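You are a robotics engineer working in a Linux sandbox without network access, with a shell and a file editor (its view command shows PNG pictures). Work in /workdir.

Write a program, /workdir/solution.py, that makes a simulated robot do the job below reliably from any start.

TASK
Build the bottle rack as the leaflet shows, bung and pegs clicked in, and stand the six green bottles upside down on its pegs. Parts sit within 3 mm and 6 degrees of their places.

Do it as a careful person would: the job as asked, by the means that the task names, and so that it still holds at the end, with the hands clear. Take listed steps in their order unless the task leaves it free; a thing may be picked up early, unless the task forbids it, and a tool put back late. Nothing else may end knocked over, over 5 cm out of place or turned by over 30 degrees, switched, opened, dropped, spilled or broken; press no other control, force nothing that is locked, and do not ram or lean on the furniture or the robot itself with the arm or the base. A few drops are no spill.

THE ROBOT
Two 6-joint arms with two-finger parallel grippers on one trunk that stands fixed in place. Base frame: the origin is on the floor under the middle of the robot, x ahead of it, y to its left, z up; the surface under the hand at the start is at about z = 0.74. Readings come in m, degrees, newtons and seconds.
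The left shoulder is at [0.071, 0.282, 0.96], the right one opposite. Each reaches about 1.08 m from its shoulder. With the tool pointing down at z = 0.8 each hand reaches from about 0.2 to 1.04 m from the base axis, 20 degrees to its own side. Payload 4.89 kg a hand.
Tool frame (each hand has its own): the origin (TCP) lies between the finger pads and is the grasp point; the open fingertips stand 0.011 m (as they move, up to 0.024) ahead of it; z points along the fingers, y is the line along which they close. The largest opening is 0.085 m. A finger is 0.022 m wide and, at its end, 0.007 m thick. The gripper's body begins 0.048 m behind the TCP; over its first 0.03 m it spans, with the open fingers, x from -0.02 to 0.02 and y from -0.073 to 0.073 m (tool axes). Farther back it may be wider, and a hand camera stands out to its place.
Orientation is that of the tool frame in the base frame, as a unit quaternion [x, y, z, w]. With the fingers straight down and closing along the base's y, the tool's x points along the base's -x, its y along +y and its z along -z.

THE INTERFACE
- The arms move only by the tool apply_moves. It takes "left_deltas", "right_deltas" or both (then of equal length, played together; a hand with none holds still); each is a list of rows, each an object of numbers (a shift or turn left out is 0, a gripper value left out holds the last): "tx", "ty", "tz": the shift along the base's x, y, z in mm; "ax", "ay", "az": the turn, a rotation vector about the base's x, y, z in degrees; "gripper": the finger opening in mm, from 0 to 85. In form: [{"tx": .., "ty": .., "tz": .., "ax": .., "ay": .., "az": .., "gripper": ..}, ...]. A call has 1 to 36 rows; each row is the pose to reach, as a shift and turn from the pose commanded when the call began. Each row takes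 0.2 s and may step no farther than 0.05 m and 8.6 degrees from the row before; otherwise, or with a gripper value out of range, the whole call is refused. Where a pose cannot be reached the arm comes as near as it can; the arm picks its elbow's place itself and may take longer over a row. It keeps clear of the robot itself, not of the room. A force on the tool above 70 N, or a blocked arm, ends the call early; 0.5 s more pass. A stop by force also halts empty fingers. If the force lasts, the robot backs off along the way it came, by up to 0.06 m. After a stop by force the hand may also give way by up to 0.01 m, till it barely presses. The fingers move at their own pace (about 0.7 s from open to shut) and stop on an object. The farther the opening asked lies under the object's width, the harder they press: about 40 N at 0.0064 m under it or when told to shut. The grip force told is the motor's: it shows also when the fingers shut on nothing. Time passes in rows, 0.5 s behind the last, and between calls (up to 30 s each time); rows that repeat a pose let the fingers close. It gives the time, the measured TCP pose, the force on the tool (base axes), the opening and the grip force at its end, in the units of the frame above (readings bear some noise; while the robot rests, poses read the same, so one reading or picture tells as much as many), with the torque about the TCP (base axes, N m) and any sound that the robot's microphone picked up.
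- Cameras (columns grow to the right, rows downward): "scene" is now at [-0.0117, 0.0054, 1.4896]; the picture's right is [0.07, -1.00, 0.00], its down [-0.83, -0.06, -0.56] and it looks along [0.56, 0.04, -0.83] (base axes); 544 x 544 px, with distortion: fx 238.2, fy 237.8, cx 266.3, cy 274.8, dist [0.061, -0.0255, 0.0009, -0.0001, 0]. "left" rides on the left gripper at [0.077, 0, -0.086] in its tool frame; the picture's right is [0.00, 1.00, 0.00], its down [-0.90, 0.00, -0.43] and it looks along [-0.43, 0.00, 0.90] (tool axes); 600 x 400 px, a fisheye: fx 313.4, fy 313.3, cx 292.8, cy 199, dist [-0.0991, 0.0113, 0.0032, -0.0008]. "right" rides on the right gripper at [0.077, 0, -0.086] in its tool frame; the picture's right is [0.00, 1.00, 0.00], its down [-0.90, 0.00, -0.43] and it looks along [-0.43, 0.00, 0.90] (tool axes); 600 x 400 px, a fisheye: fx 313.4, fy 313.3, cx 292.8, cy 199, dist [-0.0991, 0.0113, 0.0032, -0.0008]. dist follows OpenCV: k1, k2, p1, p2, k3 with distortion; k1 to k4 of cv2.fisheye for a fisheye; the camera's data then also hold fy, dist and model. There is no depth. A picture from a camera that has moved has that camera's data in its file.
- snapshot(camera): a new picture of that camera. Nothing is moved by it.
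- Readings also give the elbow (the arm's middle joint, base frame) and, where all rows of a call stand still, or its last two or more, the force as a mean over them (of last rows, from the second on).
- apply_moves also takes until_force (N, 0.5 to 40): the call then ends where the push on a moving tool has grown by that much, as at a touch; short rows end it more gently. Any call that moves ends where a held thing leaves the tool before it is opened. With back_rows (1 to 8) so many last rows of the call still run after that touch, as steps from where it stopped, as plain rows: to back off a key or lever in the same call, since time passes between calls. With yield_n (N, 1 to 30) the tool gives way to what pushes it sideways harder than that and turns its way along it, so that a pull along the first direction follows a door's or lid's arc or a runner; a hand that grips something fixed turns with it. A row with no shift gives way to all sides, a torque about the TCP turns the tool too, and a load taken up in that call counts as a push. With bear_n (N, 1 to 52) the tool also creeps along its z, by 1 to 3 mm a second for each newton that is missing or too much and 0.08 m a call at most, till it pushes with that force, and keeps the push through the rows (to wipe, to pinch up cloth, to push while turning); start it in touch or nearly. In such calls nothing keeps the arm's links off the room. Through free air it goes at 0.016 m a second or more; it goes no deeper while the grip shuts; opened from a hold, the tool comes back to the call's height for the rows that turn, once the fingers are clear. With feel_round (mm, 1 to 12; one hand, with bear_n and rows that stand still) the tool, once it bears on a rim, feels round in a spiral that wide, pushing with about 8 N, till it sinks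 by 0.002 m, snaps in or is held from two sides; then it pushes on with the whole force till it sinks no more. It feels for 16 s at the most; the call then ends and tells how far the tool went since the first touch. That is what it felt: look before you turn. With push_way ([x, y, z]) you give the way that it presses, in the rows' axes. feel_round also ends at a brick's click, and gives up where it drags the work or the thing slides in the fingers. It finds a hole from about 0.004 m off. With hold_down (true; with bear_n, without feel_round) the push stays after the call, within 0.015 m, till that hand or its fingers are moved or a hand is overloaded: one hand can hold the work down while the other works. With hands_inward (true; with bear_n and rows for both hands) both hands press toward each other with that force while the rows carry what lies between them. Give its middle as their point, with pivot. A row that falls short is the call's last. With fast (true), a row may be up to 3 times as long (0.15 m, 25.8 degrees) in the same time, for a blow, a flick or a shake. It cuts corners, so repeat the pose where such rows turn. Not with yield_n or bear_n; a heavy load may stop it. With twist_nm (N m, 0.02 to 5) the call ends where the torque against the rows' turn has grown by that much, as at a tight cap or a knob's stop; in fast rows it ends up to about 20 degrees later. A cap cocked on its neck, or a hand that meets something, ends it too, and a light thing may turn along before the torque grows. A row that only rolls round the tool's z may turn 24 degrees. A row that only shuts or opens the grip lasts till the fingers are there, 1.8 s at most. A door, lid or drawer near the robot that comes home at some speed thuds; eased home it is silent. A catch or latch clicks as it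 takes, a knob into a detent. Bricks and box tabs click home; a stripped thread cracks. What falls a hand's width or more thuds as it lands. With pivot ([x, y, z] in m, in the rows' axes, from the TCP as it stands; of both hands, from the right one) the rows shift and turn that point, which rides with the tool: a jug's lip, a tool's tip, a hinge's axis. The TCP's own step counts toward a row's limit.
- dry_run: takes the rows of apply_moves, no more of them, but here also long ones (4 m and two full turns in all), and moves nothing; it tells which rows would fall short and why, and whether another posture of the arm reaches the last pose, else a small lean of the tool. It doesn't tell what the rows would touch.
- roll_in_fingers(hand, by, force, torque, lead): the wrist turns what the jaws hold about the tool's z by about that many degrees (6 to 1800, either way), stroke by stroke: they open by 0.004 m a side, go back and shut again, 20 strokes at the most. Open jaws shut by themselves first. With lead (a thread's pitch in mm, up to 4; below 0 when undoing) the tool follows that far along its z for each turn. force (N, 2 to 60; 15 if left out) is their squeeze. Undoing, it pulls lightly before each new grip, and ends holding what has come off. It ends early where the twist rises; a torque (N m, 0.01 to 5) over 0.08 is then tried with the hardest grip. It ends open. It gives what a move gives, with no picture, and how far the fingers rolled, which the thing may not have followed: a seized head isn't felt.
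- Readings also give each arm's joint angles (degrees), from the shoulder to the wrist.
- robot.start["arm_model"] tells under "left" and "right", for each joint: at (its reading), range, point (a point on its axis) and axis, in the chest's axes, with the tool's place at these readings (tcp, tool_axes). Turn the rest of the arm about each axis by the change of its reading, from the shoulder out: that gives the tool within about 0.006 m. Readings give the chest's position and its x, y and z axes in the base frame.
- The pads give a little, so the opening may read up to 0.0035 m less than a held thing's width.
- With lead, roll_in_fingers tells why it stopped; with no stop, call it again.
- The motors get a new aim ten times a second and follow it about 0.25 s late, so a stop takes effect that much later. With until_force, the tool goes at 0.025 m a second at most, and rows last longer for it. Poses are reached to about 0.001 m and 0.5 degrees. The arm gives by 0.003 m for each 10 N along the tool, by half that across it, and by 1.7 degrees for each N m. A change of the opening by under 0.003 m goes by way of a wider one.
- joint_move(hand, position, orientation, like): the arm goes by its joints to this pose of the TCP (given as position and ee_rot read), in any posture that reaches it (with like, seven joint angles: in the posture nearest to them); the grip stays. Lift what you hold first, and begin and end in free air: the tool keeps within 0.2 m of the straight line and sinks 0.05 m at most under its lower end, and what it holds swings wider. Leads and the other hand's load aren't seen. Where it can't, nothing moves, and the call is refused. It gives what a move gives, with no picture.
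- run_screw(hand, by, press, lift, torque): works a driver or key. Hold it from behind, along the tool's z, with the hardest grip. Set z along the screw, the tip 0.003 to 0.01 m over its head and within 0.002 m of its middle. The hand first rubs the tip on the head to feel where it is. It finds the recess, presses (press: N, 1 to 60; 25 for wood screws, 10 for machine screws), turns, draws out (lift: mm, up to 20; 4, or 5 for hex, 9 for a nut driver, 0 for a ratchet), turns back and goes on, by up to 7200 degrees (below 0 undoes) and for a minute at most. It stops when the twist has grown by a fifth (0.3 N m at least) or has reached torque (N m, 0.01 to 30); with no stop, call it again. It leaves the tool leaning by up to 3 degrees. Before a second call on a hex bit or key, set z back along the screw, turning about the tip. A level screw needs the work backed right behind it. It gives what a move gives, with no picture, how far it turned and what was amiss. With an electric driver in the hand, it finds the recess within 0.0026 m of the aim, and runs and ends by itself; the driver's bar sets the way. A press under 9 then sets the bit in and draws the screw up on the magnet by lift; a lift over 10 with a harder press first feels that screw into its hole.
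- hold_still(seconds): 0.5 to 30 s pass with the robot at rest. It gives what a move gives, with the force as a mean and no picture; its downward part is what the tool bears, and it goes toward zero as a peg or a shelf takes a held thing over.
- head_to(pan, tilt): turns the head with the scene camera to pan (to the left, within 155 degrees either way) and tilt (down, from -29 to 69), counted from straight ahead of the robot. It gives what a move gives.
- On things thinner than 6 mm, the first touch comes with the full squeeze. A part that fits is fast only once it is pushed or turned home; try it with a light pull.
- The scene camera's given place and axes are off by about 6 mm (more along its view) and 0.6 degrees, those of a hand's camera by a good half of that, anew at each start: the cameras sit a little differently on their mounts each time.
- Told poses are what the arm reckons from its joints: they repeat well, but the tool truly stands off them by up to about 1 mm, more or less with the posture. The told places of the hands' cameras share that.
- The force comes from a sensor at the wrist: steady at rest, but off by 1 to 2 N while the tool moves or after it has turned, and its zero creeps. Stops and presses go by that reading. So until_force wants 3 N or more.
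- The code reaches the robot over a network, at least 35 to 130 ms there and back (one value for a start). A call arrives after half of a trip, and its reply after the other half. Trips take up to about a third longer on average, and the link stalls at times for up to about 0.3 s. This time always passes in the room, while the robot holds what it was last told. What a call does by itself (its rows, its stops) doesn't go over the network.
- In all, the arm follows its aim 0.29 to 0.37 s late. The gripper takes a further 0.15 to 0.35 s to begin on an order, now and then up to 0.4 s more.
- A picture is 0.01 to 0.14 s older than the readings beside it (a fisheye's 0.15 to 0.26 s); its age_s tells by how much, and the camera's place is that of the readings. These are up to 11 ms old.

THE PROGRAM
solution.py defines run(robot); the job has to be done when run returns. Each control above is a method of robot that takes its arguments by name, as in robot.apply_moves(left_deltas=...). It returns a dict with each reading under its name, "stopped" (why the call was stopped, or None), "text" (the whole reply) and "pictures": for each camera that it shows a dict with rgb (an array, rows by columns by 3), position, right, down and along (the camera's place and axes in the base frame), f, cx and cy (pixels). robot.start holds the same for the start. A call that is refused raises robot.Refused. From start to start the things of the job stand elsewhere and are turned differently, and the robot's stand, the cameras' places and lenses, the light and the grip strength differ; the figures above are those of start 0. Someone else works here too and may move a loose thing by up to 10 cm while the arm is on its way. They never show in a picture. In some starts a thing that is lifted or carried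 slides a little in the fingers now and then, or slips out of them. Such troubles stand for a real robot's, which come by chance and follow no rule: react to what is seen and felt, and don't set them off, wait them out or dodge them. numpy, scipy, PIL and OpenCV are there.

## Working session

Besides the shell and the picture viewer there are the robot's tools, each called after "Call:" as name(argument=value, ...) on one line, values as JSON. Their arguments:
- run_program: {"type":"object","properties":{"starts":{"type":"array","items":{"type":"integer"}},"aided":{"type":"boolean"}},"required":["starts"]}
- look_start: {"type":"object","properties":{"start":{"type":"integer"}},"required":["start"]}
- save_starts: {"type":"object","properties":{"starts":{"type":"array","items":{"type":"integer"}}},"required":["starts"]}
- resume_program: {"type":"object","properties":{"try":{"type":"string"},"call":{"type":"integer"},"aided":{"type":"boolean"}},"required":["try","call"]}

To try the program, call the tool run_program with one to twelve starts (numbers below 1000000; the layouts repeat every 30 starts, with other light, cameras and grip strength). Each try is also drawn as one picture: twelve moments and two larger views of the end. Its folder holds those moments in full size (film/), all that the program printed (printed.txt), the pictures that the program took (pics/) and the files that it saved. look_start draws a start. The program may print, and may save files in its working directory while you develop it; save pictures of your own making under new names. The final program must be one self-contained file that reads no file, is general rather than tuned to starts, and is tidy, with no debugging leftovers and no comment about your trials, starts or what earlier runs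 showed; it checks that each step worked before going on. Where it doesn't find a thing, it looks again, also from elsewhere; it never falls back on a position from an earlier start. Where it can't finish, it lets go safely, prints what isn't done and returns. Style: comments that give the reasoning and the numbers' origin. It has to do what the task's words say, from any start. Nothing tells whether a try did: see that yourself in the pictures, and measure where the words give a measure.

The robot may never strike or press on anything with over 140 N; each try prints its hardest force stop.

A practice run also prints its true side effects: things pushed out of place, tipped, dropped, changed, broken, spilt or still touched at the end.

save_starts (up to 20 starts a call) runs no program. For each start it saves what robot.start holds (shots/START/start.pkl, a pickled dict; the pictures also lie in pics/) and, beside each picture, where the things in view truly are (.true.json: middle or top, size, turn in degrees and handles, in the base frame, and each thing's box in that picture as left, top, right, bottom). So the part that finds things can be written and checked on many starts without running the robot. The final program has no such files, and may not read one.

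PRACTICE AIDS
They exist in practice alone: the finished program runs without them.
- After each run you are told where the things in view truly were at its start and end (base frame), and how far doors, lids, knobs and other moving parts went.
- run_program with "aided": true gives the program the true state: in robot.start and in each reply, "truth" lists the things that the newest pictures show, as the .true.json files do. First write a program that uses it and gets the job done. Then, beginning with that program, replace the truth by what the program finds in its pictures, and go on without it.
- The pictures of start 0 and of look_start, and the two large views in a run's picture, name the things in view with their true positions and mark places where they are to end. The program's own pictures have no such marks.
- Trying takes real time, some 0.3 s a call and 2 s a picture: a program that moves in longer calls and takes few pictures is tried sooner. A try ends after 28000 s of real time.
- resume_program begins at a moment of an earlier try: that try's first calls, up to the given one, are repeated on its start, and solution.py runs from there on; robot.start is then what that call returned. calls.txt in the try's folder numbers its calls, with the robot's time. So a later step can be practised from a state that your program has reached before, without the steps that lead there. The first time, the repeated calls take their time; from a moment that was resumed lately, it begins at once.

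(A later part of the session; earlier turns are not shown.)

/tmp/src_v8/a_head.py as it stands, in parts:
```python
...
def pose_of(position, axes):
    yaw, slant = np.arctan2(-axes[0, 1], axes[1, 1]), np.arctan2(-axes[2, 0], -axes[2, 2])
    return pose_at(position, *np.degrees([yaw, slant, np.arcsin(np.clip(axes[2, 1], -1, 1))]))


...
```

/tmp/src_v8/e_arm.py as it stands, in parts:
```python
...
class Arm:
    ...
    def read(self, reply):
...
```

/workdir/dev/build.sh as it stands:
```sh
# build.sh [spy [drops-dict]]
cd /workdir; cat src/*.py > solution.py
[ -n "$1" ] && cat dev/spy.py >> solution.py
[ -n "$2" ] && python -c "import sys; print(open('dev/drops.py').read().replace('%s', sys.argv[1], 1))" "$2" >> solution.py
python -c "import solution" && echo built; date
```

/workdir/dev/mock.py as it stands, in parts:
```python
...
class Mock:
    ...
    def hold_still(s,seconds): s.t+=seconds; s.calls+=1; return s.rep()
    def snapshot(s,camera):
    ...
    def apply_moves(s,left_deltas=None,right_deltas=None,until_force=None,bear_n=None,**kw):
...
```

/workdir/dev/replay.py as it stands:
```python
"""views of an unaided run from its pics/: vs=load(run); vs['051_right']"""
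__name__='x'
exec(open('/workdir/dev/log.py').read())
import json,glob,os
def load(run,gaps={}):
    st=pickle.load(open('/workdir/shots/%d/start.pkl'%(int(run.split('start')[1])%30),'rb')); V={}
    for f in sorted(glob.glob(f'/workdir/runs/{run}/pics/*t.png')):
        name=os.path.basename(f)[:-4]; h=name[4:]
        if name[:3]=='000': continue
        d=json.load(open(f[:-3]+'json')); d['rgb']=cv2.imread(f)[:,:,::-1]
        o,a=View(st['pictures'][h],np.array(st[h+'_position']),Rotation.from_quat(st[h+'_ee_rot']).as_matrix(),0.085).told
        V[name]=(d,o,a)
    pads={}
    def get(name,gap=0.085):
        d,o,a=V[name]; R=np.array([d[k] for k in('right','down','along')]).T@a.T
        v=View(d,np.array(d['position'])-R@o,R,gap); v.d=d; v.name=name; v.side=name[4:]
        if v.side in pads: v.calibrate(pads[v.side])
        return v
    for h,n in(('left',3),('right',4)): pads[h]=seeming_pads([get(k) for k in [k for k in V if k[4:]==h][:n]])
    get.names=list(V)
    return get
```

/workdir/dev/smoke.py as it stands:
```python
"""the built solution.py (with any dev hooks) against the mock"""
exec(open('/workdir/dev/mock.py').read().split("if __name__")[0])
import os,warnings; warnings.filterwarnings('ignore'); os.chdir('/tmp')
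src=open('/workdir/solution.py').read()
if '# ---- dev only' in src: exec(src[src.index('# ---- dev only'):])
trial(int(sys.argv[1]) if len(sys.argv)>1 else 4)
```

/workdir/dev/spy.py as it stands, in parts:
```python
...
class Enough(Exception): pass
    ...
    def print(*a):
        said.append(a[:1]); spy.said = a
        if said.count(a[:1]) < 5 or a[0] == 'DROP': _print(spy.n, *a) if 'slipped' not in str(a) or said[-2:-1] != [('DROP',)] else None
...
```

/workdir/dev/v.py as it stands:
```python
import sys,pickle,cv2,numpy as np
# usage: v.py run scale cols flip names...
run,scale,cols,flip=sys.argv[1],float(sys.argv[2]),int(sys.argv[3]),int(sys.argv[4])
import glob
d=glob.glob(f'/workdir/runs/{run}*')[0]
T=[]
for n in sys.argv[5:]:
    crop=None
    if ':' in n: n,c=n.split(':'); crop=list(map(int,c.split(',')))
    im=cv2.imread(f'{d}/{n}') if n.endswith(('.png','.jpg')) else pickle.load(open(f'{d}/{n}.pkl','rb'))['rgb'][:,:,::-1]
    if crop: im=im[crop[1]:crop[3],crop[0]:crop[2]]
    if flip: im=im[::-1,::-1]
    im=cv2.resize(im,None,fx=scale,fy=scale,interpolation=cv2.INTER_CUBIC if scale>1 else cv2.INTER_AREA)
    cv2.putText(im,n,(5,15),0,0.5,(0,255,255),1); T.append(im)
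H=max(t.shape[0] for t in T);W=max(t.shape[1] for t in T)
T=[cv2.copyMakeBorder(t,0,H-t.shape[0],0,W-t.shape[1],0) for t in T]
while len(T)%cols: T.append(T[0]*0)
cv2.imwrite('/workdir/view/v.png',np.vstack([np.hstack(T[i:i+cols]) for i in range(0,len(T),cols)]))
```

```bash
cd /workdir && sh dev/build.sh && awk 'length>120' solution.py; python dev/smoke.py 18 2>&1 | tail -5; rm -rf /tmp/src_v9; cp -r src /tmp/src_v9; grep -c "dev only" solution.py; diff /tmp/solution_v8.py solution.py
```

```text
built
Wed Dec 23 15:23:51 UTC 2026
18 0 OK  bad 0 time 669 calls 347 pics 67 cpu 10 minroom 0.0161 leaflet 104
      119 let go peg drop 0.000 -> [ 0.59 -0.2   0.78] tilt 0 yaw -144
0
466c466
< def refit(thing, view, others):
---
> def refit(thing, views, others):
468c468,469
<     needs a large lead, because the pan's ribs stand 5 mm beyond its ends and match them about as well."""
---
>     needs a large lead, because the pan's ribs stand 5 mm beyond its ends and match them about as well.
>     The pan needs a small blur, or the shadows on its inner walls draw the outline away from its rim."""
473c474
<     return best_fit(guesses, [view], (3, 3, 0, 0, 0, turn), others, blur, lead=lead)
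---
>     return best_fit(guesses, views, (3, 3, 0, 0, 0, turn), others, blur, lead=lead)
490c491
<     seen = [refit(pan, view, others) for view in views]
---
>     seen = [refit(pan, [view], others) for view in views]
699c700
<     return [thing if kind in (PAN, LEAFLET) else rest(thing, views, others) for thing in found]
---
>     return [thing if kind is LEAFLET else (refit if kind is PAN else rest)(thing, views, others) for thing in found]
1162c1163,1165
<             if within and thing.kind is not LEAFLET and (thing in loose or thing.kind is RAIL):
---
>             if within and thing.kind is PAN:
>                 self.follow_pan(views)
>             elif within and thing.kind is not LEAFLET and (thing in loose or thing.kind is RAIL):
1166,1167d1168
<                 elif thing.kind is PAN:
<                     self.follow_pan(seen, views)
1210c1211
<     def follow_pan(self, in_place, views):
---
>     def follow_pan(self, views):
1213,1215c1214,1218
<         found = find(PAN, views, square(pan.foot, 0.3), self.besides(pan))
<         best = max([in_place] + [other for other in found if apart(other.foot, pan.foot) < 0.15],
<                    key=lambda other: other.match)
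---
>         best = refit(pan, views, self.besides(pan))
>         if not (best.certain and best.seen > 1):
>             found = find(PAN, views, square(pan.foot, 0.3), self.besides(pan))
>             best = max([best] + [other for other in found if apart(other.foot, pan.foot) < 0.15],
>                        key=lambda other: other.match)
1224c1227
<             seen = refit(target, view, self.besides(target))
---
>             seen = refit(target, [view], self.besides(target))
```

Call:
run_program(starts=[178,179,180,181,182,183,184,185,186,187,188,189])

```text
start 178: the program ran to its end; ended at 727 s after 329 calls; force stops 0; side effects: none; picture: runs/043_start178/film.png
truly, at the start (base frame, m): drip pan middle [0.623, 0.071, 0.749], turned -91.0 degrees; peg rail middle [0.585, -0.148, 0.755], turned 0.0 degrees; peg rail middle [0.585, -0.224, 0.755], turned 0.0 degrees; stubby beer bottle middle [0.59, 0.388, 0.819], turned -96.0 degrees; stubby beer bottle middle [0.502, 0.384, 0.819], turned -67.0 degrees; stubby beer bottle middle [0.565, 0.492, 0.819], turned 127.0 degrees; stubby beer bottle middle [0.455, 0.123, 0.815], turned 52.0 degrees; stubby beer bottle middle [0.693, 0.428, 0.819], turned -158.0 degrees; stubby beer bottle middle [0.65, 0.289, 0.819], turned -39.0 degrees; drain bung middle [0.798, -0.22, 0.752], turned -74.0 degrees; bottle peg middle [0.402, -0.255, 0.78], turned 74.0 degrees; bottle peg middle [0.542, -0.336, 0.784], turned 69.0 degrees; bottle peg middle [0.44, 0.017, 0.78], turned -40.0 degrees; bottle peg middle [0.723, -0.351, 0.784], turned -161.0 degrees; bottle peg middle [0.562, -0.426, 0.78], turned 36.0 degrees; bottle peg middle [0.794, -0.341, 0.78], turned 167.0 degrees
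truly, at the end (base frame, m): drip pan middle [0.624, 0.072, 0.749], turned -91.0 degrees; peg rail middle [0.676, 0.072, 0.755], turned 89.0 degrees; peg rail middle [0.573, 0.073, 0.755], turned 89.0 degrees; stubby beer bottle middle [0.675, -0.02, 0.846], turned -54.0 degrees; stubby beer bottle middle [0.574, 0.165, 0.846], turned -93.0 degrees; stubby beer bottle middle [0.572, -0.02, 0.846], turned 82.0 degrees; stubby beer bottle middle [0.676, 0.164, 0.846], turned 126.0 degrees; stubby beer bottle middle [0.572, 0.072, 0.846], turned 7.0 degrees; stubby beer bottle middle [0.676, 0.072, 0.846], turned -122.0 degrees; drain bung middle [0.624, 0.026, 0.757], turned -64.0 degrees; bottle peg middle [0.676, -0.02, 0.798], turned 104.0 degrees; bottle peg middle [0.676, 0.072, 0.798], turned 78.0 degrees; bottle peg middle [0.677, 0.164, 0.798], turned -41.0 degrees; bottle peg middle [0.572, -0.019, 0.798], turned -142.0 degrees; bottle peg middle [0.573, 0.073, 0.798], turned 55.0 degrees; bottle peg middle [0.574, 0.165, 0.798], turned -143.0 degrees
The rack is built and holds the six bottles.

start 179: the program ran to its end; ended at 819 s after 372 calls; force stops 0; side effects: none; picture: runs/043_start179/film.png
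truly, at the start (base frame, m): drip pan middle [0.615, 0.109, 0.749], turned -87.0 degrees; peg rail middle [0.589, -0.142, 0.755], turned 1.0 degrees; peg rail middle [0.59, -0.218, 0.755], turned 1.0 degrees; stubby beer bottle middle [0.465, 0.474, 0.819], turned -93.0 degrees; stubby beer bottle middle [0.48, 0.357, 0.819], turned -87.0 degrees; stubby beer bottle middle [0.547, 0.447, 0.819], turned -132.0 degrees; stubby beer bottle middle [0.554, 0.359, 0.819], turned -93.0 degrees; stubby beer bottle middle [0.681, 0.455, 0.819], turned 160.0 degrees; stubby beer bottle middle [0.626, 0.336, 0.819], turned 2.0 degrees; drain bung middle [0.51, -0.412, 0.752], turned 66.0 degrees; bottle peg middle [0.543, -0.317, 0.784], turned -82.0 degrees; bottle peg middle [0.616, -0.345, 0.784], turned -123.0 degrees; bottle peg middle [0.423, -0.417, 0.78], turned 8.0 degrees; bottle peg middle [0.435, -0.046, 0.78], turned 169.0 degrees; bottle peg middle [0.709, -0.339, 0.784], turned 7.0 degrees; bottle peg middle [0.806, -0.201, 0.78], turned -83.0 degrees
truly, at the end (base frame, m): drip pan middle [0.614, 0.111, 0.749], turned -86.0 degrees; peg rail middle [0.666, 0.115, 0.755], turned 94.0 degrees; peg rail middle [0.562, 0.108, 0.755], turned 94.0 degrees; stubby beer bottle middle [0.567, 0.016, 0.846], turned -53.0 degrees; stubby beer bottle middle [0.671, 0.024, 0.846], turned -63.0 degrees; stubby beer bottle middle [0.555, 0.2, 0.846], turned -23.0 degrees; stubby beer bottle middle [0.666, 0.115, 0.846], turned -53.0 degrees; stubby beer bottle middle [0.561, 0.107, 0.846], turned 51.0 degrees; stubby beer bottle middle [0.66, 0.207, 0.846], turned -166.0 degrees; drain bung middle [0.617, 0.065, 0.757], turned 88.0 degrees; bottle peg middle [0.568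, 0.016, 0.798], turned -72.0 degrees; bottle peg middle [0.666, 0.115, 0.798], turned -99.0 degrees; bottle peg middle [0.556, 0.2, 0.798], turned -11.0 degrees; bottle peg middle [0.672, 0.023, 0.798], turned 162.0 degrees; bottle peg middle [0.562, 0.108, 0.798], turned 31.0 degrees; bottle peg middle [0.66, 0.207, 0.798], turned -70.0 degrees
Setback: the right hand's load slipped out.
The rack is built and holds the six bottles.

start 180: the program ran to its end; ended at 756 s after 330 calls; force stops 0; side effects: none; picture: runs/043_start180/film.png
truly, at the start (base frame, m): drip pan middle [0.735, 0.105, 0.749], turned -87.0 degrees; peg rail middle [0.735, -0.148, 0.755], turned 0.0 degrees; peg rail middle [0.735, -0.224, 0.755], turned 0.0 degrees; stubby beer bottle middle [0.628, 0.515, 0.819], turned -136.0 degrees; stubby beer bottle middle [0.69, 0.388, 0.819], turned 70.0 degrees; stubby beer bottle middle [0.729, 0.473, 0.819], turned 88.0 degrees; stubby beer bottle middle [0.564, 0.149, 0.815], turned 95.0 degrees; stubby beer bottle middle [0.609, 0.412, 0.819], turned -87.0 degrees; stubby beer bottle middle [0.818, 0.357, 0.819], turned 39.0 degrees; drain bung middle [0.657, -0.31, 0.756], turned 167.0 degrees; bottle peg middle [1.011, -0.22, 0.78], turned 38.0 degrees; bottle peg middle [0.707, -0.418, 0.78], turned 144.0 degrees; bottle peg middle [0.75, -0.278, 0.784], turned -164.0 degrees; bottle peg middle [0.812, -0.302, 0.784], turned 178.0 degrees; bottle peg middle [0.903, -0.03, 0.78], turned 91.0 degrees; bottle peg middle [1.007, -0.316, 0.78], turned -93.0 degrees
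truly, at the end (base frame, m): drip pan middle [0.735, 0.107, 0.749], turned -87.0 degrees; peg rail middle [0.787, 0.11, 0.755], turned 93.0 degrees; peg rail middle [0.683, 0.105, 0.755], turned 93.0 degrees; stubby beer bottle middle [0.687, 0.012, 0.846], turned -11.0 degrees; stubby beer bottle middle [0.79, 0.017, 0.846], turned 142.0 degrees; stubby beer bottle middle [0.682, 0.105, 0.846], turned 125.0 degrees; stubby beer bottle middle [0.781, 0.202, 0.846], turned 98.0 degrees; stubby beer bottle middle [0.678, 0.197, 0.846], turned -71.0 degrees; stubby beer bottle middle [0.786, 0.109, 0.846], turned 173.0 degrees; drain bung middle [0.738, 0.061, 0.757], turned 180.0 degrees; bottle peg middle [0.688, 0.013, 0.798], turned 42.0 degrees; bottle peg middle [0.683, 0.105, 0.798], turned 167.0 degrees; bottle peg middle [0.782, 0.202, 0.798], turned -151.0 degrees; bottle peg middle [0.791, 0.018, 0.798], turned -169.0 degrees; bottle peg middle [0.787, 0.11, 0.798], turned 105.0 degrees; bottle peg middle [0.679, 0.197, 0.798], turned -40.0 degrees
The rack is built and holds the six bottles.

start 181: the program ran to its end; ended at 743 s after 357 calls; force stops 0; side effects: none; picture: runs/043_start181/film.png
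truly, at the start (base frame, m): drip pan middle [0.627, -0.069, 0.749], turned -170.0 degrees; peg rail middle [0.635, -0.248, 0.755], turned 0.0 degrees; peg rail middle [0.635, -0.324, 0.755], turned 0.0 degrees; stubby beer bottle middle [0.714, 0.109, 0.815], turned 177.0 degrees; stubby beer bottle middle [0.514, 0.296, 0.819], turned -52.0 degrees; stubby beer bottle middle [0.751, 0.235, 0.819], turned 161.0 degrees; stubby beer bottle middle [0.618, 0.321, 0.819], turned 24.0 degrees; stubby beer bottle middle [0.708, 0.403, 0.819], turned -103.0 degrees; stubby beer bottle middle [0.533, 0.395, 0.819], turned 55.0 degrees; drain bung middle [0.76, -0.376, 0.756], turned -177.0 degrees; bottle peg middle [0.591, -0.565, 0.78], turned 161.0 degrees; bottle peg middle [0.515, -0.509, 0.78], turned 91.0 degrees; bottle peg middle [0.555, -0.435, 0.784], turned -80.0 degrees; bottle peg middle [0.676, -0.561, 0.78], turned 150.0 degrees; bottle peg middle [0.444, -0.381, 0.78], turned 87.0 degrees; bottle peg middle [0.892, -0.404, 0.78], turned 36.0 degrees
truly, at the end (base frame, m): drip pan middle [0.627, -0.07, 0.749], turned -170.0 degrees; peg rail middle [0.636, -0.121, 0.755], turned 10.0 degrees; peg rail middle [0.617, -0.019, 0.755], turned 10.0 degrees; stubby beer bottle middle [0.726, -0.105, 0.846], turned 2.0 degrees; stubby beer bottle middle [0.544, -0.138, 0.846], turned -117.0 degrees; stubby beer bottle middle [0.635, -0.121, 0.846], turned 23.0 degrees; stubby beer bottle middle [0.707, -0.002, 0.846], turned 142.0 degrees; stubby beer bottle middle [0.527, -0.035, 0.846], turned -76.0 degrees; stubby beer bottle middle [0.616, -0.019, 0.846], turned 125.0 degrees; drain bung middle [0.581, -0.078, 0.757], turned -157.0 degrees; bottle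 peg middle [0.527, -0.035, 0.798], turned -168.0 degrees; bottle peg middle [0.726, -0.105, 0.798], turned -60.0 degrees; bottle peg middle [0.545, -0.137, 0.798], turned -180.0 degrees; bottle peg middle [0.636, -0.121, 0.798], turned 128.0 degrees; bottle peg middle [0.708, -0.002, 0.798], turned 47.0 degrees
The rack is built and holds the six bottles.

start 182: the program ran to its end; ended at 778 s after 361 calls; force stops 0; side effects: none; picture: runs/043_start182/film.png
truly, at the start (base frame, m): drip pan middle [0.705, 0.125, 0.749], turned -90.0 degrees; peg rail middle [0.685, -0.098, 0.755], turned 0.0 degrees; peg rail middle [0.685, -0.174, 0.755], turned 0.0 degrees; stubby beer bottle middle [0.547, 0.5, 0.819], turned -165.0 degrees; stubby beer bottle middle [0.602, 0.386, 0.819], turned -116.0 degrees; stubby beer bottle middle [0.686, 0.516, 0.819], turned -131.0 degrees; stubby beer bottle middle [0.533, 0.161, 0.815], turned 101.0 degrees; stubby beer bottle middle [0.795, 0.551, 0.819], turned 100.0 degrees; stubby beer bottle middle [0.789, 0.371, 0.819], turned -51.0 degrees; drain bung middle [0.834, -0.045, 0.752], turned -88.0 degrees; bottle peg middle [0.652, -0.346, 0.78], turned -75.0 degrees; bottle peg middle [0.615, -0.245, 0.784], turned -75.0 degrees; bottle peg middle [0.967, -0.141, 0.78], turned -166.0 degrees; bottle peg middle [0.892, -0.308, 0.78], turned -83.0 degrees; bottle peg middle [0.757, -0.236, 0.784], turned 98.0 degrees; bottle peg middle [0.912, -0.149, 0.78], turned 61.0 degrees
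truly, at the end (base frame, m): drip pan middle [0.705, 0.126, 0.749], turned -90.0 degrees; peg rail middle [0.757, 0.127, 0.755], turned 90.0 degrees; peg rail middle [0.653, 0.127, 0.755], turned 90.0 degrees; stubby beer bottle middle [0.653, 0.127, 0.846], turned 15.0 degrees; stubby beer bottle middle [0.756, 0.034, 0.846], turned -34.0 degrees; stubby beer bottle middle [0.652, 0.218, 0.846], turned -28.0 degrees; stubby beer bottle middle [0.756, 0.219, 0.846], turned 90.0 degrees; stubby beer bottle middle [0.654, 0.034, 0.846], turned 120.0 degrees; stubby beer bottle middle [0.756, 0.126, 0.846], turned -100.0 degrees; drain bung middle [0.706, 0.08, 0.757], turned -78.0 degrees; bottle peg middle [0.654, 0.035, 0.798], turned -54.0 degrees; bottle peg middle [0.653, 0.127, 0.798], turned -64.0 degrees; bottle peg middle [0.653, 0.219, 0.798], turned 176.0 degrees; bottle peg middle [0.758, 0.035, 0.798], turned -63.0 degrees; bottle peg middle [0.757, 0.127, 0.798], turned 108.0 degrees; bottle peg middle [0.757, 0.219, 0.798], turned 71.0 degrees
Setback: a rail is not where it was seen.
The rack is built and holds the six bottles.

start 183: the program ran to its end; ended at 761 s after 357 calls; force stops 0; side effects: none; picture: runs/043_start183/film.png
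truly, at the start (base frame, m): drip pan middle [0.628, -0.084, 0.749], turned -94.0 degrees; peg rail middle [0.585, -0.298, 0.755], turned 0.0 degrees; peg rail middle [0.585, -0.374, 0.755], turned 0.0 degrees; stubby beer bottle middle [0.443, 0.076, 0.815], turned 25.0 degrees; stubby beer bottle middle [0.47, 0.242, 0.819], turned -106.0 degrees; stubby beer bottle middle [0.54, 0.352, 0.819], turned -167.0 degrees; stubby beer bottle middle [0.414, -0.063, 0.815], turned -88.0 degrees; stubby beer bottle middle [0.449, 0.351, 0.819], turned -63.0 degrees; stubby beer bottle middle [0.621, 0.204, 0.819], turned -108.0 degrees; drain bung middle [0.806, -0.317, 0.752], turned -41.0 degrees; bottle peg middle [0.474, -0.568, 0.78], turned -180.0 degrees; bottle peg middle [0.434, -0.165, 0.78], turned 49.0 degrees; bottle peg middle [0.549, -0.494, 0.784], turned 21.0 degrees; bottle peg middle [0.637, -0.56, 0.78], turned 137.0 degrees; bottle peg middle [0.819, -0.432, 0.78], turned -149.0 degrees; bottle peg middle [0.908, -0.415, 0.78], turned 11.0 degrees
truly, at the end (base frame, m): drip pan middle [0.63, -0.083, 0.749], turned -94.0 degrees; peg rail middle [0.682, -0.087, 0.755], turned 86.0 degrees; peg rail middle [0.578, -0.079, 0.755], turned 86.0 degrees; stubby beer bottle middle [0.682, -0.087, 0.846], turned 162.0 degrees; stubby beer bottle middle [0.583, 0.012, 0.846], turned -66.0 degrees; stubby beer bottle middle [0.577, -0.08, 0.846], turned 13.0 degrees; stubby beer bottle middle [0.687, 0.005, 0.846], turned -105.0 degrees; stubby beer bottle middle [0.571, -0.171, 0.846], turned -110.0 degrees; stubby beer bottle middle [0.675, -0.179, 0.846], turned -52.0 degrees; drain bung middle [0.627, -0.129, 0.757], turned -24.0 degrees; bottle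 peg middle [0.572, -0.171, 0.798], turned -153.0 degrees; bottle peg middle [0.682, -0.087, 0.798], turned 34.0 degrees; bottle peg middle [0.688, 0.005, 0.798], turned 38.0 degrees; bottle peg middle [0.676, -0.179, 0.798], turned 154.0 degrees; bottle peg middle [0.578, -0.079, 0.798], turned -152.0 degrees; bottle peg middle [0.584, 0.012, 0.798], turned 28.0 degrees
The rack is built and holds the six bottles.

start 184: the program ran to its end; ended at 700 s after 319 calls; force stops 0; side effects: none; picture: runs/043_start184/film.png
truly, at the start (base frame, m): drip pan middle [0.57, 0.158, 0.749], turned -86.0 degrees; peg rail middle [0.535, -0.098, 0.755], turned 0.0 degrees; peg rail middle [0.681, -0.363, 0.751], turned 0.0 degrees; stubby beer bottle middle [0.426, 0.52, 0.819], turned -92.0 degrees; stubby beer bottle middle [0.413, 0.431, 0.819], turned -102.0 degrees; stubby beer bottle middle [0.524, 0.438, 0.819], turned -151.0 degrees; stubby beer bottle middle [0.401, 0.236, 0.815], turned 142.0 degrees; stubby beer bottle middle [0.671, 0.566, 0.819], turned 104.0 degrees; stubby beer bottle middle [0.634, 0.416, 0.819], turned -65.0 degrees; drain bung middle [0.396, -0.202, 0.756], turned -176.0 degrees; bottle peg middle [0.37, -0.254, 0.785], turned -135.0 degrees; bottle peg middle [0.377, -0.388, 0.78], turned 2.0 degrees; bottle peg middle [0.369, 0.093, 0.78], turned 51.0 degrees; bottle peg middle [0.451, -0.175, 0.784], turned 87.0 degrees; bottle peg middle [0.751, -0.163, 0.78], turned -162.0 degrees; bottle peg middle [0.881, -0.205, 0.78], turned 14.0 degrees
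truly, at the end (base frame, m): drip pan middle [0.571, 0.159, 0.749], turned -86.0 degrees; peg rail middle [0.622, 0.163, 0.755], turned 95.0 degrees; peg rail middle [0.519, 0.155, 0.755], turned 94.0 degrees; stubby beer bottle middle [0.518, 0.155, 0.846], turned -68.0 degrees; stubby beer bottle middle [0.512, 0.247, 0.846], turned -90.0 degrees; stubby beer bottle middle [0.629, 0.071, 0.846], turned 6.0 degrees; stubby beer bottle middle [0.614, 0.256, 0.846], turned 67.0 degrees; stubby beer bottle middle [0.671, 0.566, 0.819], turned 104.0 degrees; stubby beer bottle middle [0.622, 0.163, 0.846], turned -75.0 degrees; drain bung middle [0.574, 0.113, 0.757], turned 169.0 degrees; bottle peg middle [0.369, -0.254, 0.785], turned -133.0 degrees; bottle peg middle [0.519, 0.155, 0.798], turned 97.0 degrees; bottle peg middle [0.615, 0.255, 0.798], turned 39.0 degrees; bottle peg middle [0.63, 0.071, 0.798], turned 92.0 degrees; bottle peg middle [0.623, 0.163, 0.798], turned -148.0 degrees; bottle peg middle [0.512, 0.247, 0.798], turned -22.0 degrees
Setback: a rail is not where it was seen.
Setback: a peg is stuck to what it stands on.
Setback: a peg is stuck to what it stands on.
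Not done: the second row of pegs (2 of 3 in place), the second row of bottles (2 of 3 in place).

start 185: the program ran to its end; ended at 825 s after 375 calls; force stops 0; side effects: none; picture: runs/043_start185/film.png
truly, at the start (base frame, m): drip pan middle [0.658, 0.054, 0.749], turned -82.0 degrees; peg rail middle [0.635, -0.198, 0.755], turned 0.0 degrees; peg rail middle [0.635, -0.274, 0.755], turned 0.0 degrees; stubby beer bottle middle [0.518, 0.434, 0.819], turned 48.0 degrees; stubby beer bottle middle [0.51, 0.317, 0.819], turned -124.0 degrees; stubby beer bottle middle [0.623, 0.407, 0.819], turned -68.0 degrees; stubby beer bottle middle [0.482, 0.097, 0.815], turned -60.0 degrees; stubby beer bottle middle [0.752, 0.431, 0.819], turned 156.0 degrees; stubby beer bottle middle [0.698, 0.31, 0.819], turned 78.0 degrees; drain bung middle [0.539, -0.331, 0.756], turned 90.0 degrees; bottle peg middle [0.619, -0.459, 0.78], turned -127.0 degrees; bottle peg middle [0.598, -0.521, 0.78], turned 172.0 degrees; bottle peg middle [0.475, -0.017, 0.78], turned 96.0 degrees; bottle peg middle [0.933, -0.316, 0.78], turned -36.0 degrees; bottle peg middle [0.471, -0.483, 0.78], turned -67.0 degrees; bottle peg middle [0.848, -0.28, 0.78], turned 44.0 degrees
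truly, at the end (base frame, m): drip pan middle [0.658, 0.055, 0.749], turned -82.0 degrees; peg rail middle [0.709, 0.062, 0.755], turned 98.0 degrees; peg rail middle [0.606, 0.048, 0.755], turned 98.0 degrees; stubby beer bottle middle [0.618, -0.044, 0.846], turned 171.0 degrees; stubby beer bottle middle [0.721, -0.03, 0.846], turned -28.0 degrees; stubby beer bottle middle [0.592, 0.138, 0.846], turned -94.0 degrees; stubby beer bottle middle [0.695, 0.153, 0.846], turned -122.0 degrees; stubby beer bottle middle [0.605, 0.047, 0.846], turned 62.0 degrees; stubby beer bottle middle [0.708, 0.061, 0.846], turned 141.0 degrees; drain bung middle [0.664, 0.01, 0.757], turned 98.0 degrees; bottle peg middle [0.619, -0.043, 0.798], turned -59.0 degrees; bottle peg middle [0.606, 0.048, 0.798], turned -160.0 degrees; bottle peg middle [0.696, 0.153, 0.798], turned 95.0 degrees; bottle peg middle [0.721, -0.029, 0.798], turned -18.0 degrees; bottle peg middle [0.709, 0.062, 0.798], turned -49.0 degrees; bottle peg middle [0.593, 0.139, 0.798], turned 93.0 degrees
Setback: the left arm fell short.
The rack is built and holds the six bottles.

start 186: the program ran to its end; ended at 797 s after 367 calls; force stops 0; side effects: none; picture: runs/043_start186/film.png
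truly, at the start (base frame, m): drip pan middle [0.701, 0.089, 0.749], turned -82.0 degrees; peg rail middle [0.685, -0.148, 0.755], turned 0.0 degrees; peg rail middle [0.666, -0.221, 0.755], turned 180.0 degrees; stubby beer bottle middle [0.548, 0.443, 0.819], turned -126.0 degrees; stubby beer bottle middle [0.647, 0.46, 0.819], turned 73.0 degrees; stubby beer bottle middle [0.752, 0.497, 0.819], turned -138.0 degrees; stubby beer bottle middle [0.524, 0.01, 0.815], turned 101.0 degrees; stubby beer bottle middle [0.669, 0.316, 0.819], turned 128.0 degrees; stubby beer bottle middle [0.768, 0.308, 0.819], turned 171.0 degrees; drain bung middle [0.536, -0.074, 0.752], turned 22.0 degrees; bottle peg middle [0.554, -0.414, 0.78], turned -137.0 degrees; bottle peg middle [0.878, -0.221, 0.78], turned -1.0 degrees; bottle peg middle [0.896, -0.376, 0.78], turned 135.0 degrees; bottle peg middle [0.802, -0.424, 0.78], turned -180.0 degrees; bottle peg middle [0.555, -0.303, 0.784], turned 97.0 degrees; bottle peg middle [0.651, -0.277, 0.784], turned 9.0 degrees
truly, at the end (base frame, m): drip pan middle [0.702, 0.09, 0.749], turned -82.0 degrees; peg rail middle [0.753, 0.097, 0.755], turned 98.0 degrees; peg rail middle [0.65, 0.083, 0.755], turned -82.0 degrees; stubby beer bottle middle [0.649, 0.083, 0.846], turned -16.0 degrees; stubby beer bottle middle [0.637, 0.174, 0.846], turned 134.0 degrees; stubby beer bottle middle [0.661, -0.008, 0.846], turned -4.0 degrees; stubby beer bottle middle [0.739, 0.189, 0.846], turned 77.0 degrees; stubby beer bottle middle [0.765, 0.005, 0.846], turned 89.0 degrees; stubby beer bottle middle [0.752, 0.097, 0.846], turned 48.0 degrees; bottle peg middle [0.638, 0.175, 0.798], turned -108.0 degrees; bottle peg middle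 [0.753, 0.097, 0.798], turned 6.0 degrees; bottle peg middle [0.662, -0.008, 0.798], turned 152.0 degrees; bottle peg middle [0.765, 0.006, 0.798], turned -162.0 degrees; bottle peg middle [0.65, 0.083, 0.798], turned 84.0 degrees; bottle peg middle [0.74, 0.188, 0.798], turned 27.0 degrees
The rack is built and holds the six bottles.

start 187: the program ran to its end; ended at 778 s after 361 calls; force stops 0; side effects: none; picture: runs/043_start187/film.png
truly, at the start (base frame, m): drip pan middle [0.702, 0.083, 0.749], turned -83.0 degrees; peg rail middle [0.697, -0.145, 0.755], turned -1.0 degrees; peg rail middle [0.695, -0.221, 0.755], turned -1.0 degrees; stubby beer bottle middle [0.556, 0.456, 0.819], turned -157.0 degrees; stubby beer bottle middle [0.604, 0.332, 0.819], turned 33.0 degrees; stubby beer bottle middle [0.658, 0.432, 0.819], turned -87.0 degrees; stubby beer bottle middle [0.523, 0.197, 0.815], turned -148.0 degrees; stubby beer bottle middle [0.753, 0.406, 0.819], turned -136.0 degrees; stubby beer bottle middle [0.758, 0.326, 0.819], turned -87.0 degrees; drain bung middle [0.743, -0.343, 0.756], turned -8.0 degrees; bottle peg middle [0.557, -0.412, 0.78], turned -115.0 degrees; bottle peg middle [0.655, -0.342, 0.784], turned -67.0 degrees; bottle peg middle [0.497, -0.333, 0.78], turned 58.0 degrees; bottle peg middle [0.685, -0.28, 0.784], turned 179.0 degrees; bottle peg middle [0.689, -0.406, 0.78], turned -161.0 degrees; bottle peg middle [0.744, -0.29, 0.784], turned 103.0 degrees
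truly, at the end (base frame, m): drip pan middle [0.701, 0.084, 0.749], turned -83.0 degrees; peg rail middle [0.752, 0.091, 0.755], turned 97.0 degrees; peg rail middle [0.649, 0.079, 0.755], turned -83.0 degrees; stubby beer bottle middle [0.659, -0.013, 0.846], turned 15.0 degrees; stubby beer bottle middle [0.762, -0.001, 0.846], turned 167.0 degrees; stubby beer bottle middle [0.648, 0.078, 0.846], turned -56.0 degrees; stubby beer bottle middle [0.74, 0.182, 0.846], turned -27.0 degrees; stubby beer bottle middle [0.637, 0.17, 0.846], turned -17.0 degrees; stubby beer bottle middle [0.751, 0.091, 0.846], turned -41.0 degrees; drain bung middle [0.707, 0.039, 0.757], turned -96.0 degrees; bottle peg middle [0.638, 0.17, 0.798], turned -88.0 degrees; bottle peg middle [0.752, 0.091, 0.798], turned -52.0 degrees; bottle peg middle [0.66, -0.013, 0.798], turned 66.0 degrees; bottle peg middle [0.763, 0.0, 0.798], turned 156.0 degrees; bottle peg middle [0.649, 0.079, 0.798], turned -132.0 degrees; bottle peg middle [0.741, 0.182, 0.798], turned 111.0 degrees
Setback: the right hand's load slipped out.
The rack is built and holds the six bottles.

start 188: the program ran to its end; ended at 742 s after 355 calls; force stops 0; side effects: none; picture: runs/043_start188/film.png
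truly, at the start (base frame, m): drip pan middle [0.728, -0.017, 0.749], turned -13.0 degrees; peg rail middle [0.735, -0.198, 0.755], turned 0.0 degrees; peg rail middle [0.735, -0.274, 0.755], turned 0.0 degrees; stubby beer bottle middle [0.608, 0.43, 0.819], turned -150.0 degrees; stubby beer bottle middle [0.684, 0.171, 0.815], turned 95.0 degrees; stubby beer bottle middle [0.8, 0.342, 0.819], turned 174.0 degrees; stubby beer bottle middle [0.711, 0.265, 0.819], turned -90.0 degrees; stubby beer bottle middle [0.797, 0.435, 0.819], turned 141.0 degrees; stubby beer bottle middle [0.876, 0.181, 0.815], turned -11.0 degrees; drain bung middle [0.619, -0.433, 0.752], turned 93.0 degrees; bottle peg middle [0.821, -0.487, 0.78], turned 141.0 degrees; bottle peg middle [0.965, -0.284, 0.78], turned 179.0 degrees; bottle peg middle [1.016, -0.297, 0.78], turned -77.0 degrees; bottle peg middle [0.814, -0.376, 0.784], turned 89.0 degrees; bottle peg middle [0.701, -0.342, 0.784], turned -45.0 degrees; bottle peg middle [0.719, -0.485, 0.78], turned 170.0 degrees
truly, at the end (base frame, m): drip pan middle [0.728, -0.015, 0.749], turned -13.0 degrees; peg rail middle [0.739, 0.036, 0.755], turned -13.0 degrees; peg rail middle [0.716, -0.066, 0.755], turned -13.0 degrees; stubby beer bottle middle [0.626, -0.046, 0.846], turned -13.0 degrees; stubby beer bottle middle [0.828, 0.016, 0.846], turned 92.0 degrees; stubby beer bottle middle [0.805, -0.086, 0.846], turned 13.0 degrees; stubby beer bottle middle [0.648, 0.057, 0.846], turned -84.0 degrees; stubby beer bottle middle [0.715, -0.066, 0.846], turned 61.0 degrees; stubby beer bottle middle [0.738, 0.036, 0.846], turned -162.0 degrees; bottle peg middle [0.627, -0.045, 0.798], turned 157.0 degrees; bottle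 peg middle [0.716, -0.066, 0.798], turned -165.0 degrees; bottle peg middle [0.829, 0.015, 0.798], turned -60.0 degrees; bottle peg middle [0.649, 0.056, 0.798], turned 105.0 degrees; bottle peg middle [0.739, 0.036, 0.798], turned -28.0 degrees; bottle peg middle [0.806, -0.086, 0.798], turned -174.0 degrees
The rack is built and holds the six bottles.

start 189: the program ran to its end; ended at 873 s after 362 calls; force stops 0; side effects: none; picture: runs/043_start189/film.png
truly, at the start (base frame, m): drip pan middle [0.444, 0.072, 0.749], turned -83.0 degrees; peg rail middle [0.535, -0.148, 0.755], turned 0.0 degrees; peg rail middle [0.535, -0.224, 0.755], turned 0.0 degrees; stubby beer bottle middle [0.383, 0.465, 0.819], turned 62.0 degrees; stubby beer bottle middle [0.422, 0.325, 0.819], turned -81.0 degrees; stubby beer bottle middle [0.635, 0.36, 0.819], turned -70.0 degrees; stubby beer bottle middle [0.527, 0.35, 0.819], turned 124.0 degrees; stubby beer bottle middle [0.604, 0.492, 0.819], turned 29.0 degrees; stubby beer bottle middle [0.623, 0.165, 0.815], turned 33.0 degrees; drain bung middle [0.697, -0.086, 0.752], turned -106.0 degrees; bottle peg middle [0.499, -0.455, 0.78], turned -85.0 degrees; bottle peg middle [0.636, -0.405, 0.78], turned 24.0 degrees; bottle peg middle [0.437, -0.305, 0.784], turned 111.0 degrees; bottle peg middle [0.351, -0.125, 0.78], turned -1.0 degrees; bottle peg middle [0.551, -0.404, 0.78], turned -95.0 degrees; bottle peg middle [0.678, -0.333, 0.784], turned -109.0 degrees
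truly, at the end (base frame, m): drip pan middle [0.444, 0.073, 0.749], turned -83.0 degrees; peg rail middle [0.475, -0.225, 0.76], turned 80.0 degrees; peg rail middle [0.392, 0.067, 0.755], turned 97.0 degrees; stubby beer bottle middle [0.383, 0.465, 0.819], turned 62.0 degrees; stubby beer bottle middle [0.422, 0.325, 0.819], turned -81.0 degrees; stubby beer bottle middle [0.635, 0.36, 0.819], turned -70.0 degrees; stubby beer bottle middle [0.527, 0.35, 0.819], turned 124.0 degrees; stubby beer bottle middle [0.604, 0.492, 0.819], turned 29.0 degrees; stubby beer bottle middle [0.623, 0.165, 0.815], turned 33.0 degrees; drain bung middle [0.45, 0.027, 0.757], turned -89.0 degrees; bottle peg middle [0.499, -0.455, 0.78], turned -85.0 degrees; bottle peg middle [0.392, -0.417, 0.751], turned 161.0 degrees; bottle peg middle [0.491, -0.136, 0.806], turned 132.0 degrees; bottle peg middle [0.46, -0.317, 0.8], turned -21.0 degrees; bottle peg middle [0.462, -0.227, 0.805], turned -97.0 degrees; bottle peg middle [0.594, -0.15, 0.784], turned -109.0 degrees
Setback: a rail is not where it was seen.
Setback: a peg has not landed where it was to be put down.
Setback: a peg has not landed where it was to be put down.
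Setback: a peg has not landed where it was to be put down.
Setback: a peg has not landed where it was to be put down.
Setback: a peg has not landed where it was to be put down.
Setback: a peg has not landed where it was to be put down.
Setback: a peg has not landed where it was to be put down.
Setback: a peg has not landed where it was to be put down.
Setback: a peg has not landed where it was to be put down.
Setback: a peg has not landed where it was to be put down.
Setback: a peg has not landed where it was to be put down.
Setback: a peg has not landed where it was to be put down.
Setback: a peg has not landed where it was to be put down.
Setback: a peg has not landed where it was to be put down.
Setback: a peg has not landed where it was to be put down.
Setback: a peg has not landed where it was to be put down.
Setback: a peg has not landed where it was to be put down.
Not done: the first row of pegs (0 of 3 in place), the second row of pegs (0 of 3 in place), the first row of bottles (0 of 3 in place), the second row of bottles (0 of 3 in place).
```

```bash
cd /workdir; ls runs/043_start189/pics | grep png | head -70 | tr '\n' ' '; awk '{d=$2-p; p=$2; printf "%s%s:%.1f ", $1, ($4=="snapshot"?"S":($4=="hold_still"?"H":"")), d} NR==190{exit}' runs/043_start189/calls.txt; cat > dev/poses.py <<'EOF'
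import sys
exec(open('/workdir/dev/replay.py').read())
g=load(sys.argv[1]); C=[l.split() for l in open('/workdir/runs/%s/calls.txt'%sys.argv[1]) if 'snapshot' in l]
for n,c in list(zip(g.names,C))[int(sys.argv[2]):int(sys.argv[3])]:
    print(n,'call',c[0],c[1],np.round(pose_of(*g(n).tool)*[1e3,1e3,1e3,1,1,1]).astype(int))
EOF
echo; python dev/poses.py 043_start189 20 50
```

```text
000_left.png 000_right.png 000_scene.png 002_left.png 005_left.png 007_left.png 010_right.png 012_right.png 015_right.png 017_right.png 020_right.png 027_right.png 035_right.png 043_right.png 052_right.png 055_right.png 057_right.png 060_right.png 067_right.png 077_right.png 080_right.png 082_right.png 084_right.png 092_right.png 099_right.png 106_right.png 113_right.png 120_right.png 127_right.png 134_right.png 140_right.png 147_right.png 154_right.png 161_right.png 167_right.png 174_right.png 179_left.png 181_left.png 183_left.png 185_left.png 188_left.png 190_left.png 193_right.png 195_right.png 197_right.png 200_right.png 202_right.png 209_right.png 215_right.png 222_right.png 227_left.png 229_left.png 233_right.png 238_left.png 241_left.png 244_right.png 250_left.png 252_left.png 255_right.png 261_left.png 263_left.png 266_right.png 272_left.png 274_left.png 277_right.png 283_left.png 285_left.png 288_right.png 294_left.png 296_left.png 1:2.3 2S:0.1 3:3.1 4S:0.1 5:3.1 6S:0.1 7:3.6 8S:0.0 9:2.6 10S:0.1 11:3.5 12S:0.1 13:3.3 14S:0.1 15:28.3 16S:0.1 17:2.6 18:1.7 19:1.7 20:1.1 21:2.6 22S:0.0 23:1.7 24:3.3 25:2.1 26:1.7 27:2.2 28S:0.0 29:3.1 30:2.2 31:1.7 32:1.3 33:4.7 34S:0.1 35:1.9 36:1.8 37:1.1 38:1.7 39:1.3 40:4.4 41S:0.1 42:2.7 43S:0.1 44:2.8 45S:0.0 46:5.4 47S:0.1 48:3.2 49:2.1 50:1.7 51:1.3 52:4.7 53S:0.1 54:1.9 55:1.3 56:1.7 57:1.1 58:1.9 59:1.3 60:4.0 61S:0.1 62:2.7 63S:0.1 64:2.7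 65S:0.1 66:4.2 67S:0.1 68:3.9 69:1.7 70:1.7 71:1.5 72:2.9 73S:0.1 74:1.8 75:1.3 76:3.3 77:1.3 78:1.9 79S:0.1 80:1.8 81:1.3 82:3.3 83:1.3 84:1.9 85S:0.1 86:1.9 87:3.3 88:2.5 89:1.7 90:3.2 91S:0.1 92:3.9 93:1.7 94:1.7 95:1.5 96:4.4 97S:0.1 98:1.8 99:3.3 100:2.0 101:1.7 102:4.8 103S:0.0 104:3.9 105:1.7 106:1.7 107:1.5 108:4.4 109S:0.1 110:1.8 111:3.3 112:1.3 113:3.7 114S:0.0 115:2.7 116:1.1 117:1.1 118:1.5 119:2.5 120S:0.1 121:3.6 122:1.7 123:1.7 124:1.5 125:4.6 126S:0.1 127:1.9 128:3.3 129:3.3 130:1.3 131:4.0 132S:0.1 133:3.0 134:1.1 135:1.0 136:1.8 137:2.5 138S:0.1 139:3.6 140:1.5 141:1.7 142:1.5 143:4.6 144S:0.1 145H:3.9 146:4.3 147:3.8 148S:0.0 149:2.8 150S:0.0 151:2.8 152S:0.1 153:5.1 154S:0.1 155:3.1 156S:0.1 157:3.1 158S:0.1 159:2.3 160:3.6 161S:0.0 162:2.8 163S:0.1 164:3.3 165S:0.1 166:3.3 167S:0.1 168:8.2 169S:0.1 170:1.9 171:1.3 172:3.3 173:1.3 174:2.1 175S:0.1 176:1.8 177:1.3 178:3.3 179:1.3 180:2.2 181S:0.0 182:2.0 183:1.3 184:3.3 185:1.3 186:4.3 187S:0.1 188:3.7 189H:3.6 190:3.7 
092_right call 73 155.8 [483 168 867  27  25   0]
099_right call 79 165.5 [495  77 855  27  25   0]
106_right call 85 175.2 [505 -16 855  17  25   0]
113_right call 91 187.9 [ 434 -308  869  -10   25    0]
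120_right call 97 201.2 [484 169 869  27  24   0]
127_right call 103 214.8 [ 678 -338  870   10   25    0]
134_right call 109 228.1 [493  77 867  27  25   0]
140_right call 114 238.2 [ 594 -152  832   10   24    0]
147_right call 120 247.2 [ 548 -407  865   10   25    0]
154_right call 126 260.4 [494  77 868  27  25  -1]
161_right call 132 274.3 [ 471 -228  838   11   19   -1]
167_right call 138 283.8 [ 633 -408  865    0   25    0]
174_right call 144 296.8 [494  77 869  27  25   0]
179_left call 148 308.8 [506 156 979 -98   0   0]
181_left call 150 311.6 [433 127 979 -38   0   0]
183_left call 152 314.5 [421  50 979  22   0   0]
185_left call 154 319.7 [ 819  349 1109   40    0    0]
188_left call 156 322.9 [ 569  150 1110   40    0    0]
190_left call 158 326.1 [ 519  500 1110   40    0    0]
193_right call 161 332.0 [ 818 -201 1110   40    0    0]
195_right call 163 334.9 [ 819 -452 1111   40    0    0]
197_right call 165 338.3 [ 569 -101 1110   40    0    0]
200_right call 167 341.7 [ 519 -502 1110   40    0    0]
202_right call 169 350.0 [481 169 868  27  25   0]
209_right call 175 360.0 [493  77 867  27  25  -1]
215_right call 181 369.9 [504 -15 867  17  25   0]
222_right call 187 382.2 [ 678 -337  843    0   25    0]
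227_left call 192 398.4 [ 733 -191  938 -111   20    0]
229_left call 194 401.2 [ 539 -166  931  -51   30   -1]
233_right call 197 409.9 [ 635 -408  839    0   25    0]
```

```bash
cd /workdir && python dev/v.py 043_start189 0.8 3 0 pics/134_right.png pics/154_right.png pics/161_right.png pics/174_right.png pics/181_left.png pics/197_right.png
```

```text
(no output)
```

View /workdir/view/v.png

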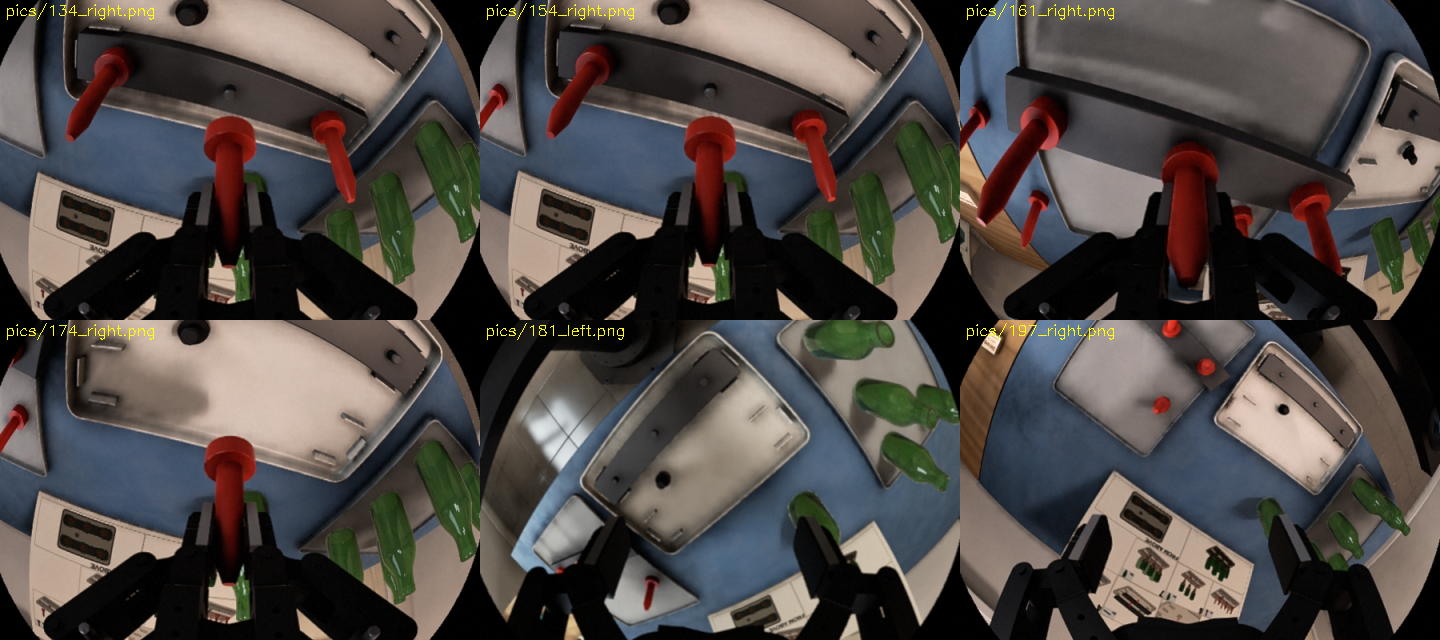

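```bash
cd /workdir && cat dev/exp_head.py; cat dev/build.sh; cp solution.py /tmp/solution_v9.py; cat > dev/exp.py <<'EOF'
def tell(r, tag):
    print('==', tag); print(r['text'][:900] if tag == 'start' else {k: r[k] for k in r if k in ('right_position', 'right_wrist_force', 'right_ft_torque', 'heard', 'stopped') or 'bear' in k or 'mean' in k and 'right' in k})
def true(robot):
    r = robot.snapshot(camera='right')
    for t in r['truth']:
        if t['name'] in ('bottle peg', 'peg rail') and abs(t['centre'][0] - .494) < .03 and t['centre'][1] > -0.05: print('   ', t['name'], t['centre'], t['tilt'], t['foot_top_z'])
def run(robot):
    tell(robot.start, 'start'); tell(robot.start, 's'); true(robot)
    r = robot.apply_moves(right_deltas=[{}] * 13, bear_n=35, push_way=[0, 0, -1]); tell(r, 'push35'); true(robot)
    r = robot.hold_still(seconds=1); tell(r, 'hold')
    for k in range(4):
        r = robot.apply_moves(right_deltas=[{'tz': 3}] * 4); tell(r, 'up'); true(robot)
EOF
cp dev/exp.py solution.py
```

```text
import pickle
class R:
    def __init__(s, robot):
        s.r = robot; s.Refused = robot.Refused
        s.start = dict(pickle.load(open('/workdir/shots/4/start.pkl', 'rb'))); s.start.update(robot.start); s.last = s.start
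    def __getattr__(s, k):
        def f(**kw):
            r = getattr(s.r, k)(**kw)
            if k != 'snapshot': s.last = r
            return r
        return f
def setup(robot):
    global rb, job, right, left, say, shot
    rb = R(robot); job = Job(rb); left, right = job.arms
    def say(tag, h='right'):
        r = rb.last; a = right if h == 'right' else left
        print(tag, 't%.0f' % r['time_s'], np.round(pose_of(a.position, a.axes) * [1e3, 1e3, 1e3, 1, 1, 1], 1), 'g%.1f' % (a.gap * 1e3), 'F', r[h + '_wrist_force'], 'T', r[h + '_ft_torque'], {k: v for k, v in r.items() if 'mean' in k and h in k}, r.get('heard') or '', r['stopped'] or '')
    def shot(tag, cam='right'):
        cv2.imwrite(tag + '.png', rb.snapshot(camera=cam)['pictures'][cam]['rgb'][:, :, ::-1])
np.set_printoptions(suppress=True)
def hold(spot=(0.42, -0.19), force=50):
    spot = np.r_[spot, 0.744]
    p = pose_at(spot, -90, 35); p = shifted(p, -axes_of(p)[:, 2] * 0.024 + UP * 0.02)
    left.move(pose_at((0.5, 0.1, 1.11), -60, 20), gap=0)
    left.move(shifted(p, UP * 0.12 + (0, 0.05, 0))); left.move(p)
    left.lower(shifted(p, -UP * 0.025), 5)
    left.play([left.pose], settle=8, bear_n=force, push_way=[0, 0, -1], hold_down=True); say('press', 'left')
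def true(tag):
    r = rb.snapshot(camera='right'); cv2.imwrite(tag + '.png', r['pictures']['right']['rgb'][:, :, ::-1])
    t = min((t for t in r['truth'] if t['name'] == 'bottle peg'), key=lambda t: apart(t['centre'], right.position))
    print('   ', tag, t['centre'], 'tilt', t['tilt'], 'yaw', t['yaw'], t['foot_top_z'])
# build.sh [spy [drops-dict]]
cd /workdir; cat src/*.py > solution.py
[ -n "$1" ] && cat dev/spy.py >> solution.py
[ -n "$2" ] && python -c "import sys; print(open('dev/drops.py').read().replace('%s', sys.argv[1], 1))" "$2" >> solution.py
python -c "import solution" && echo built; date
```

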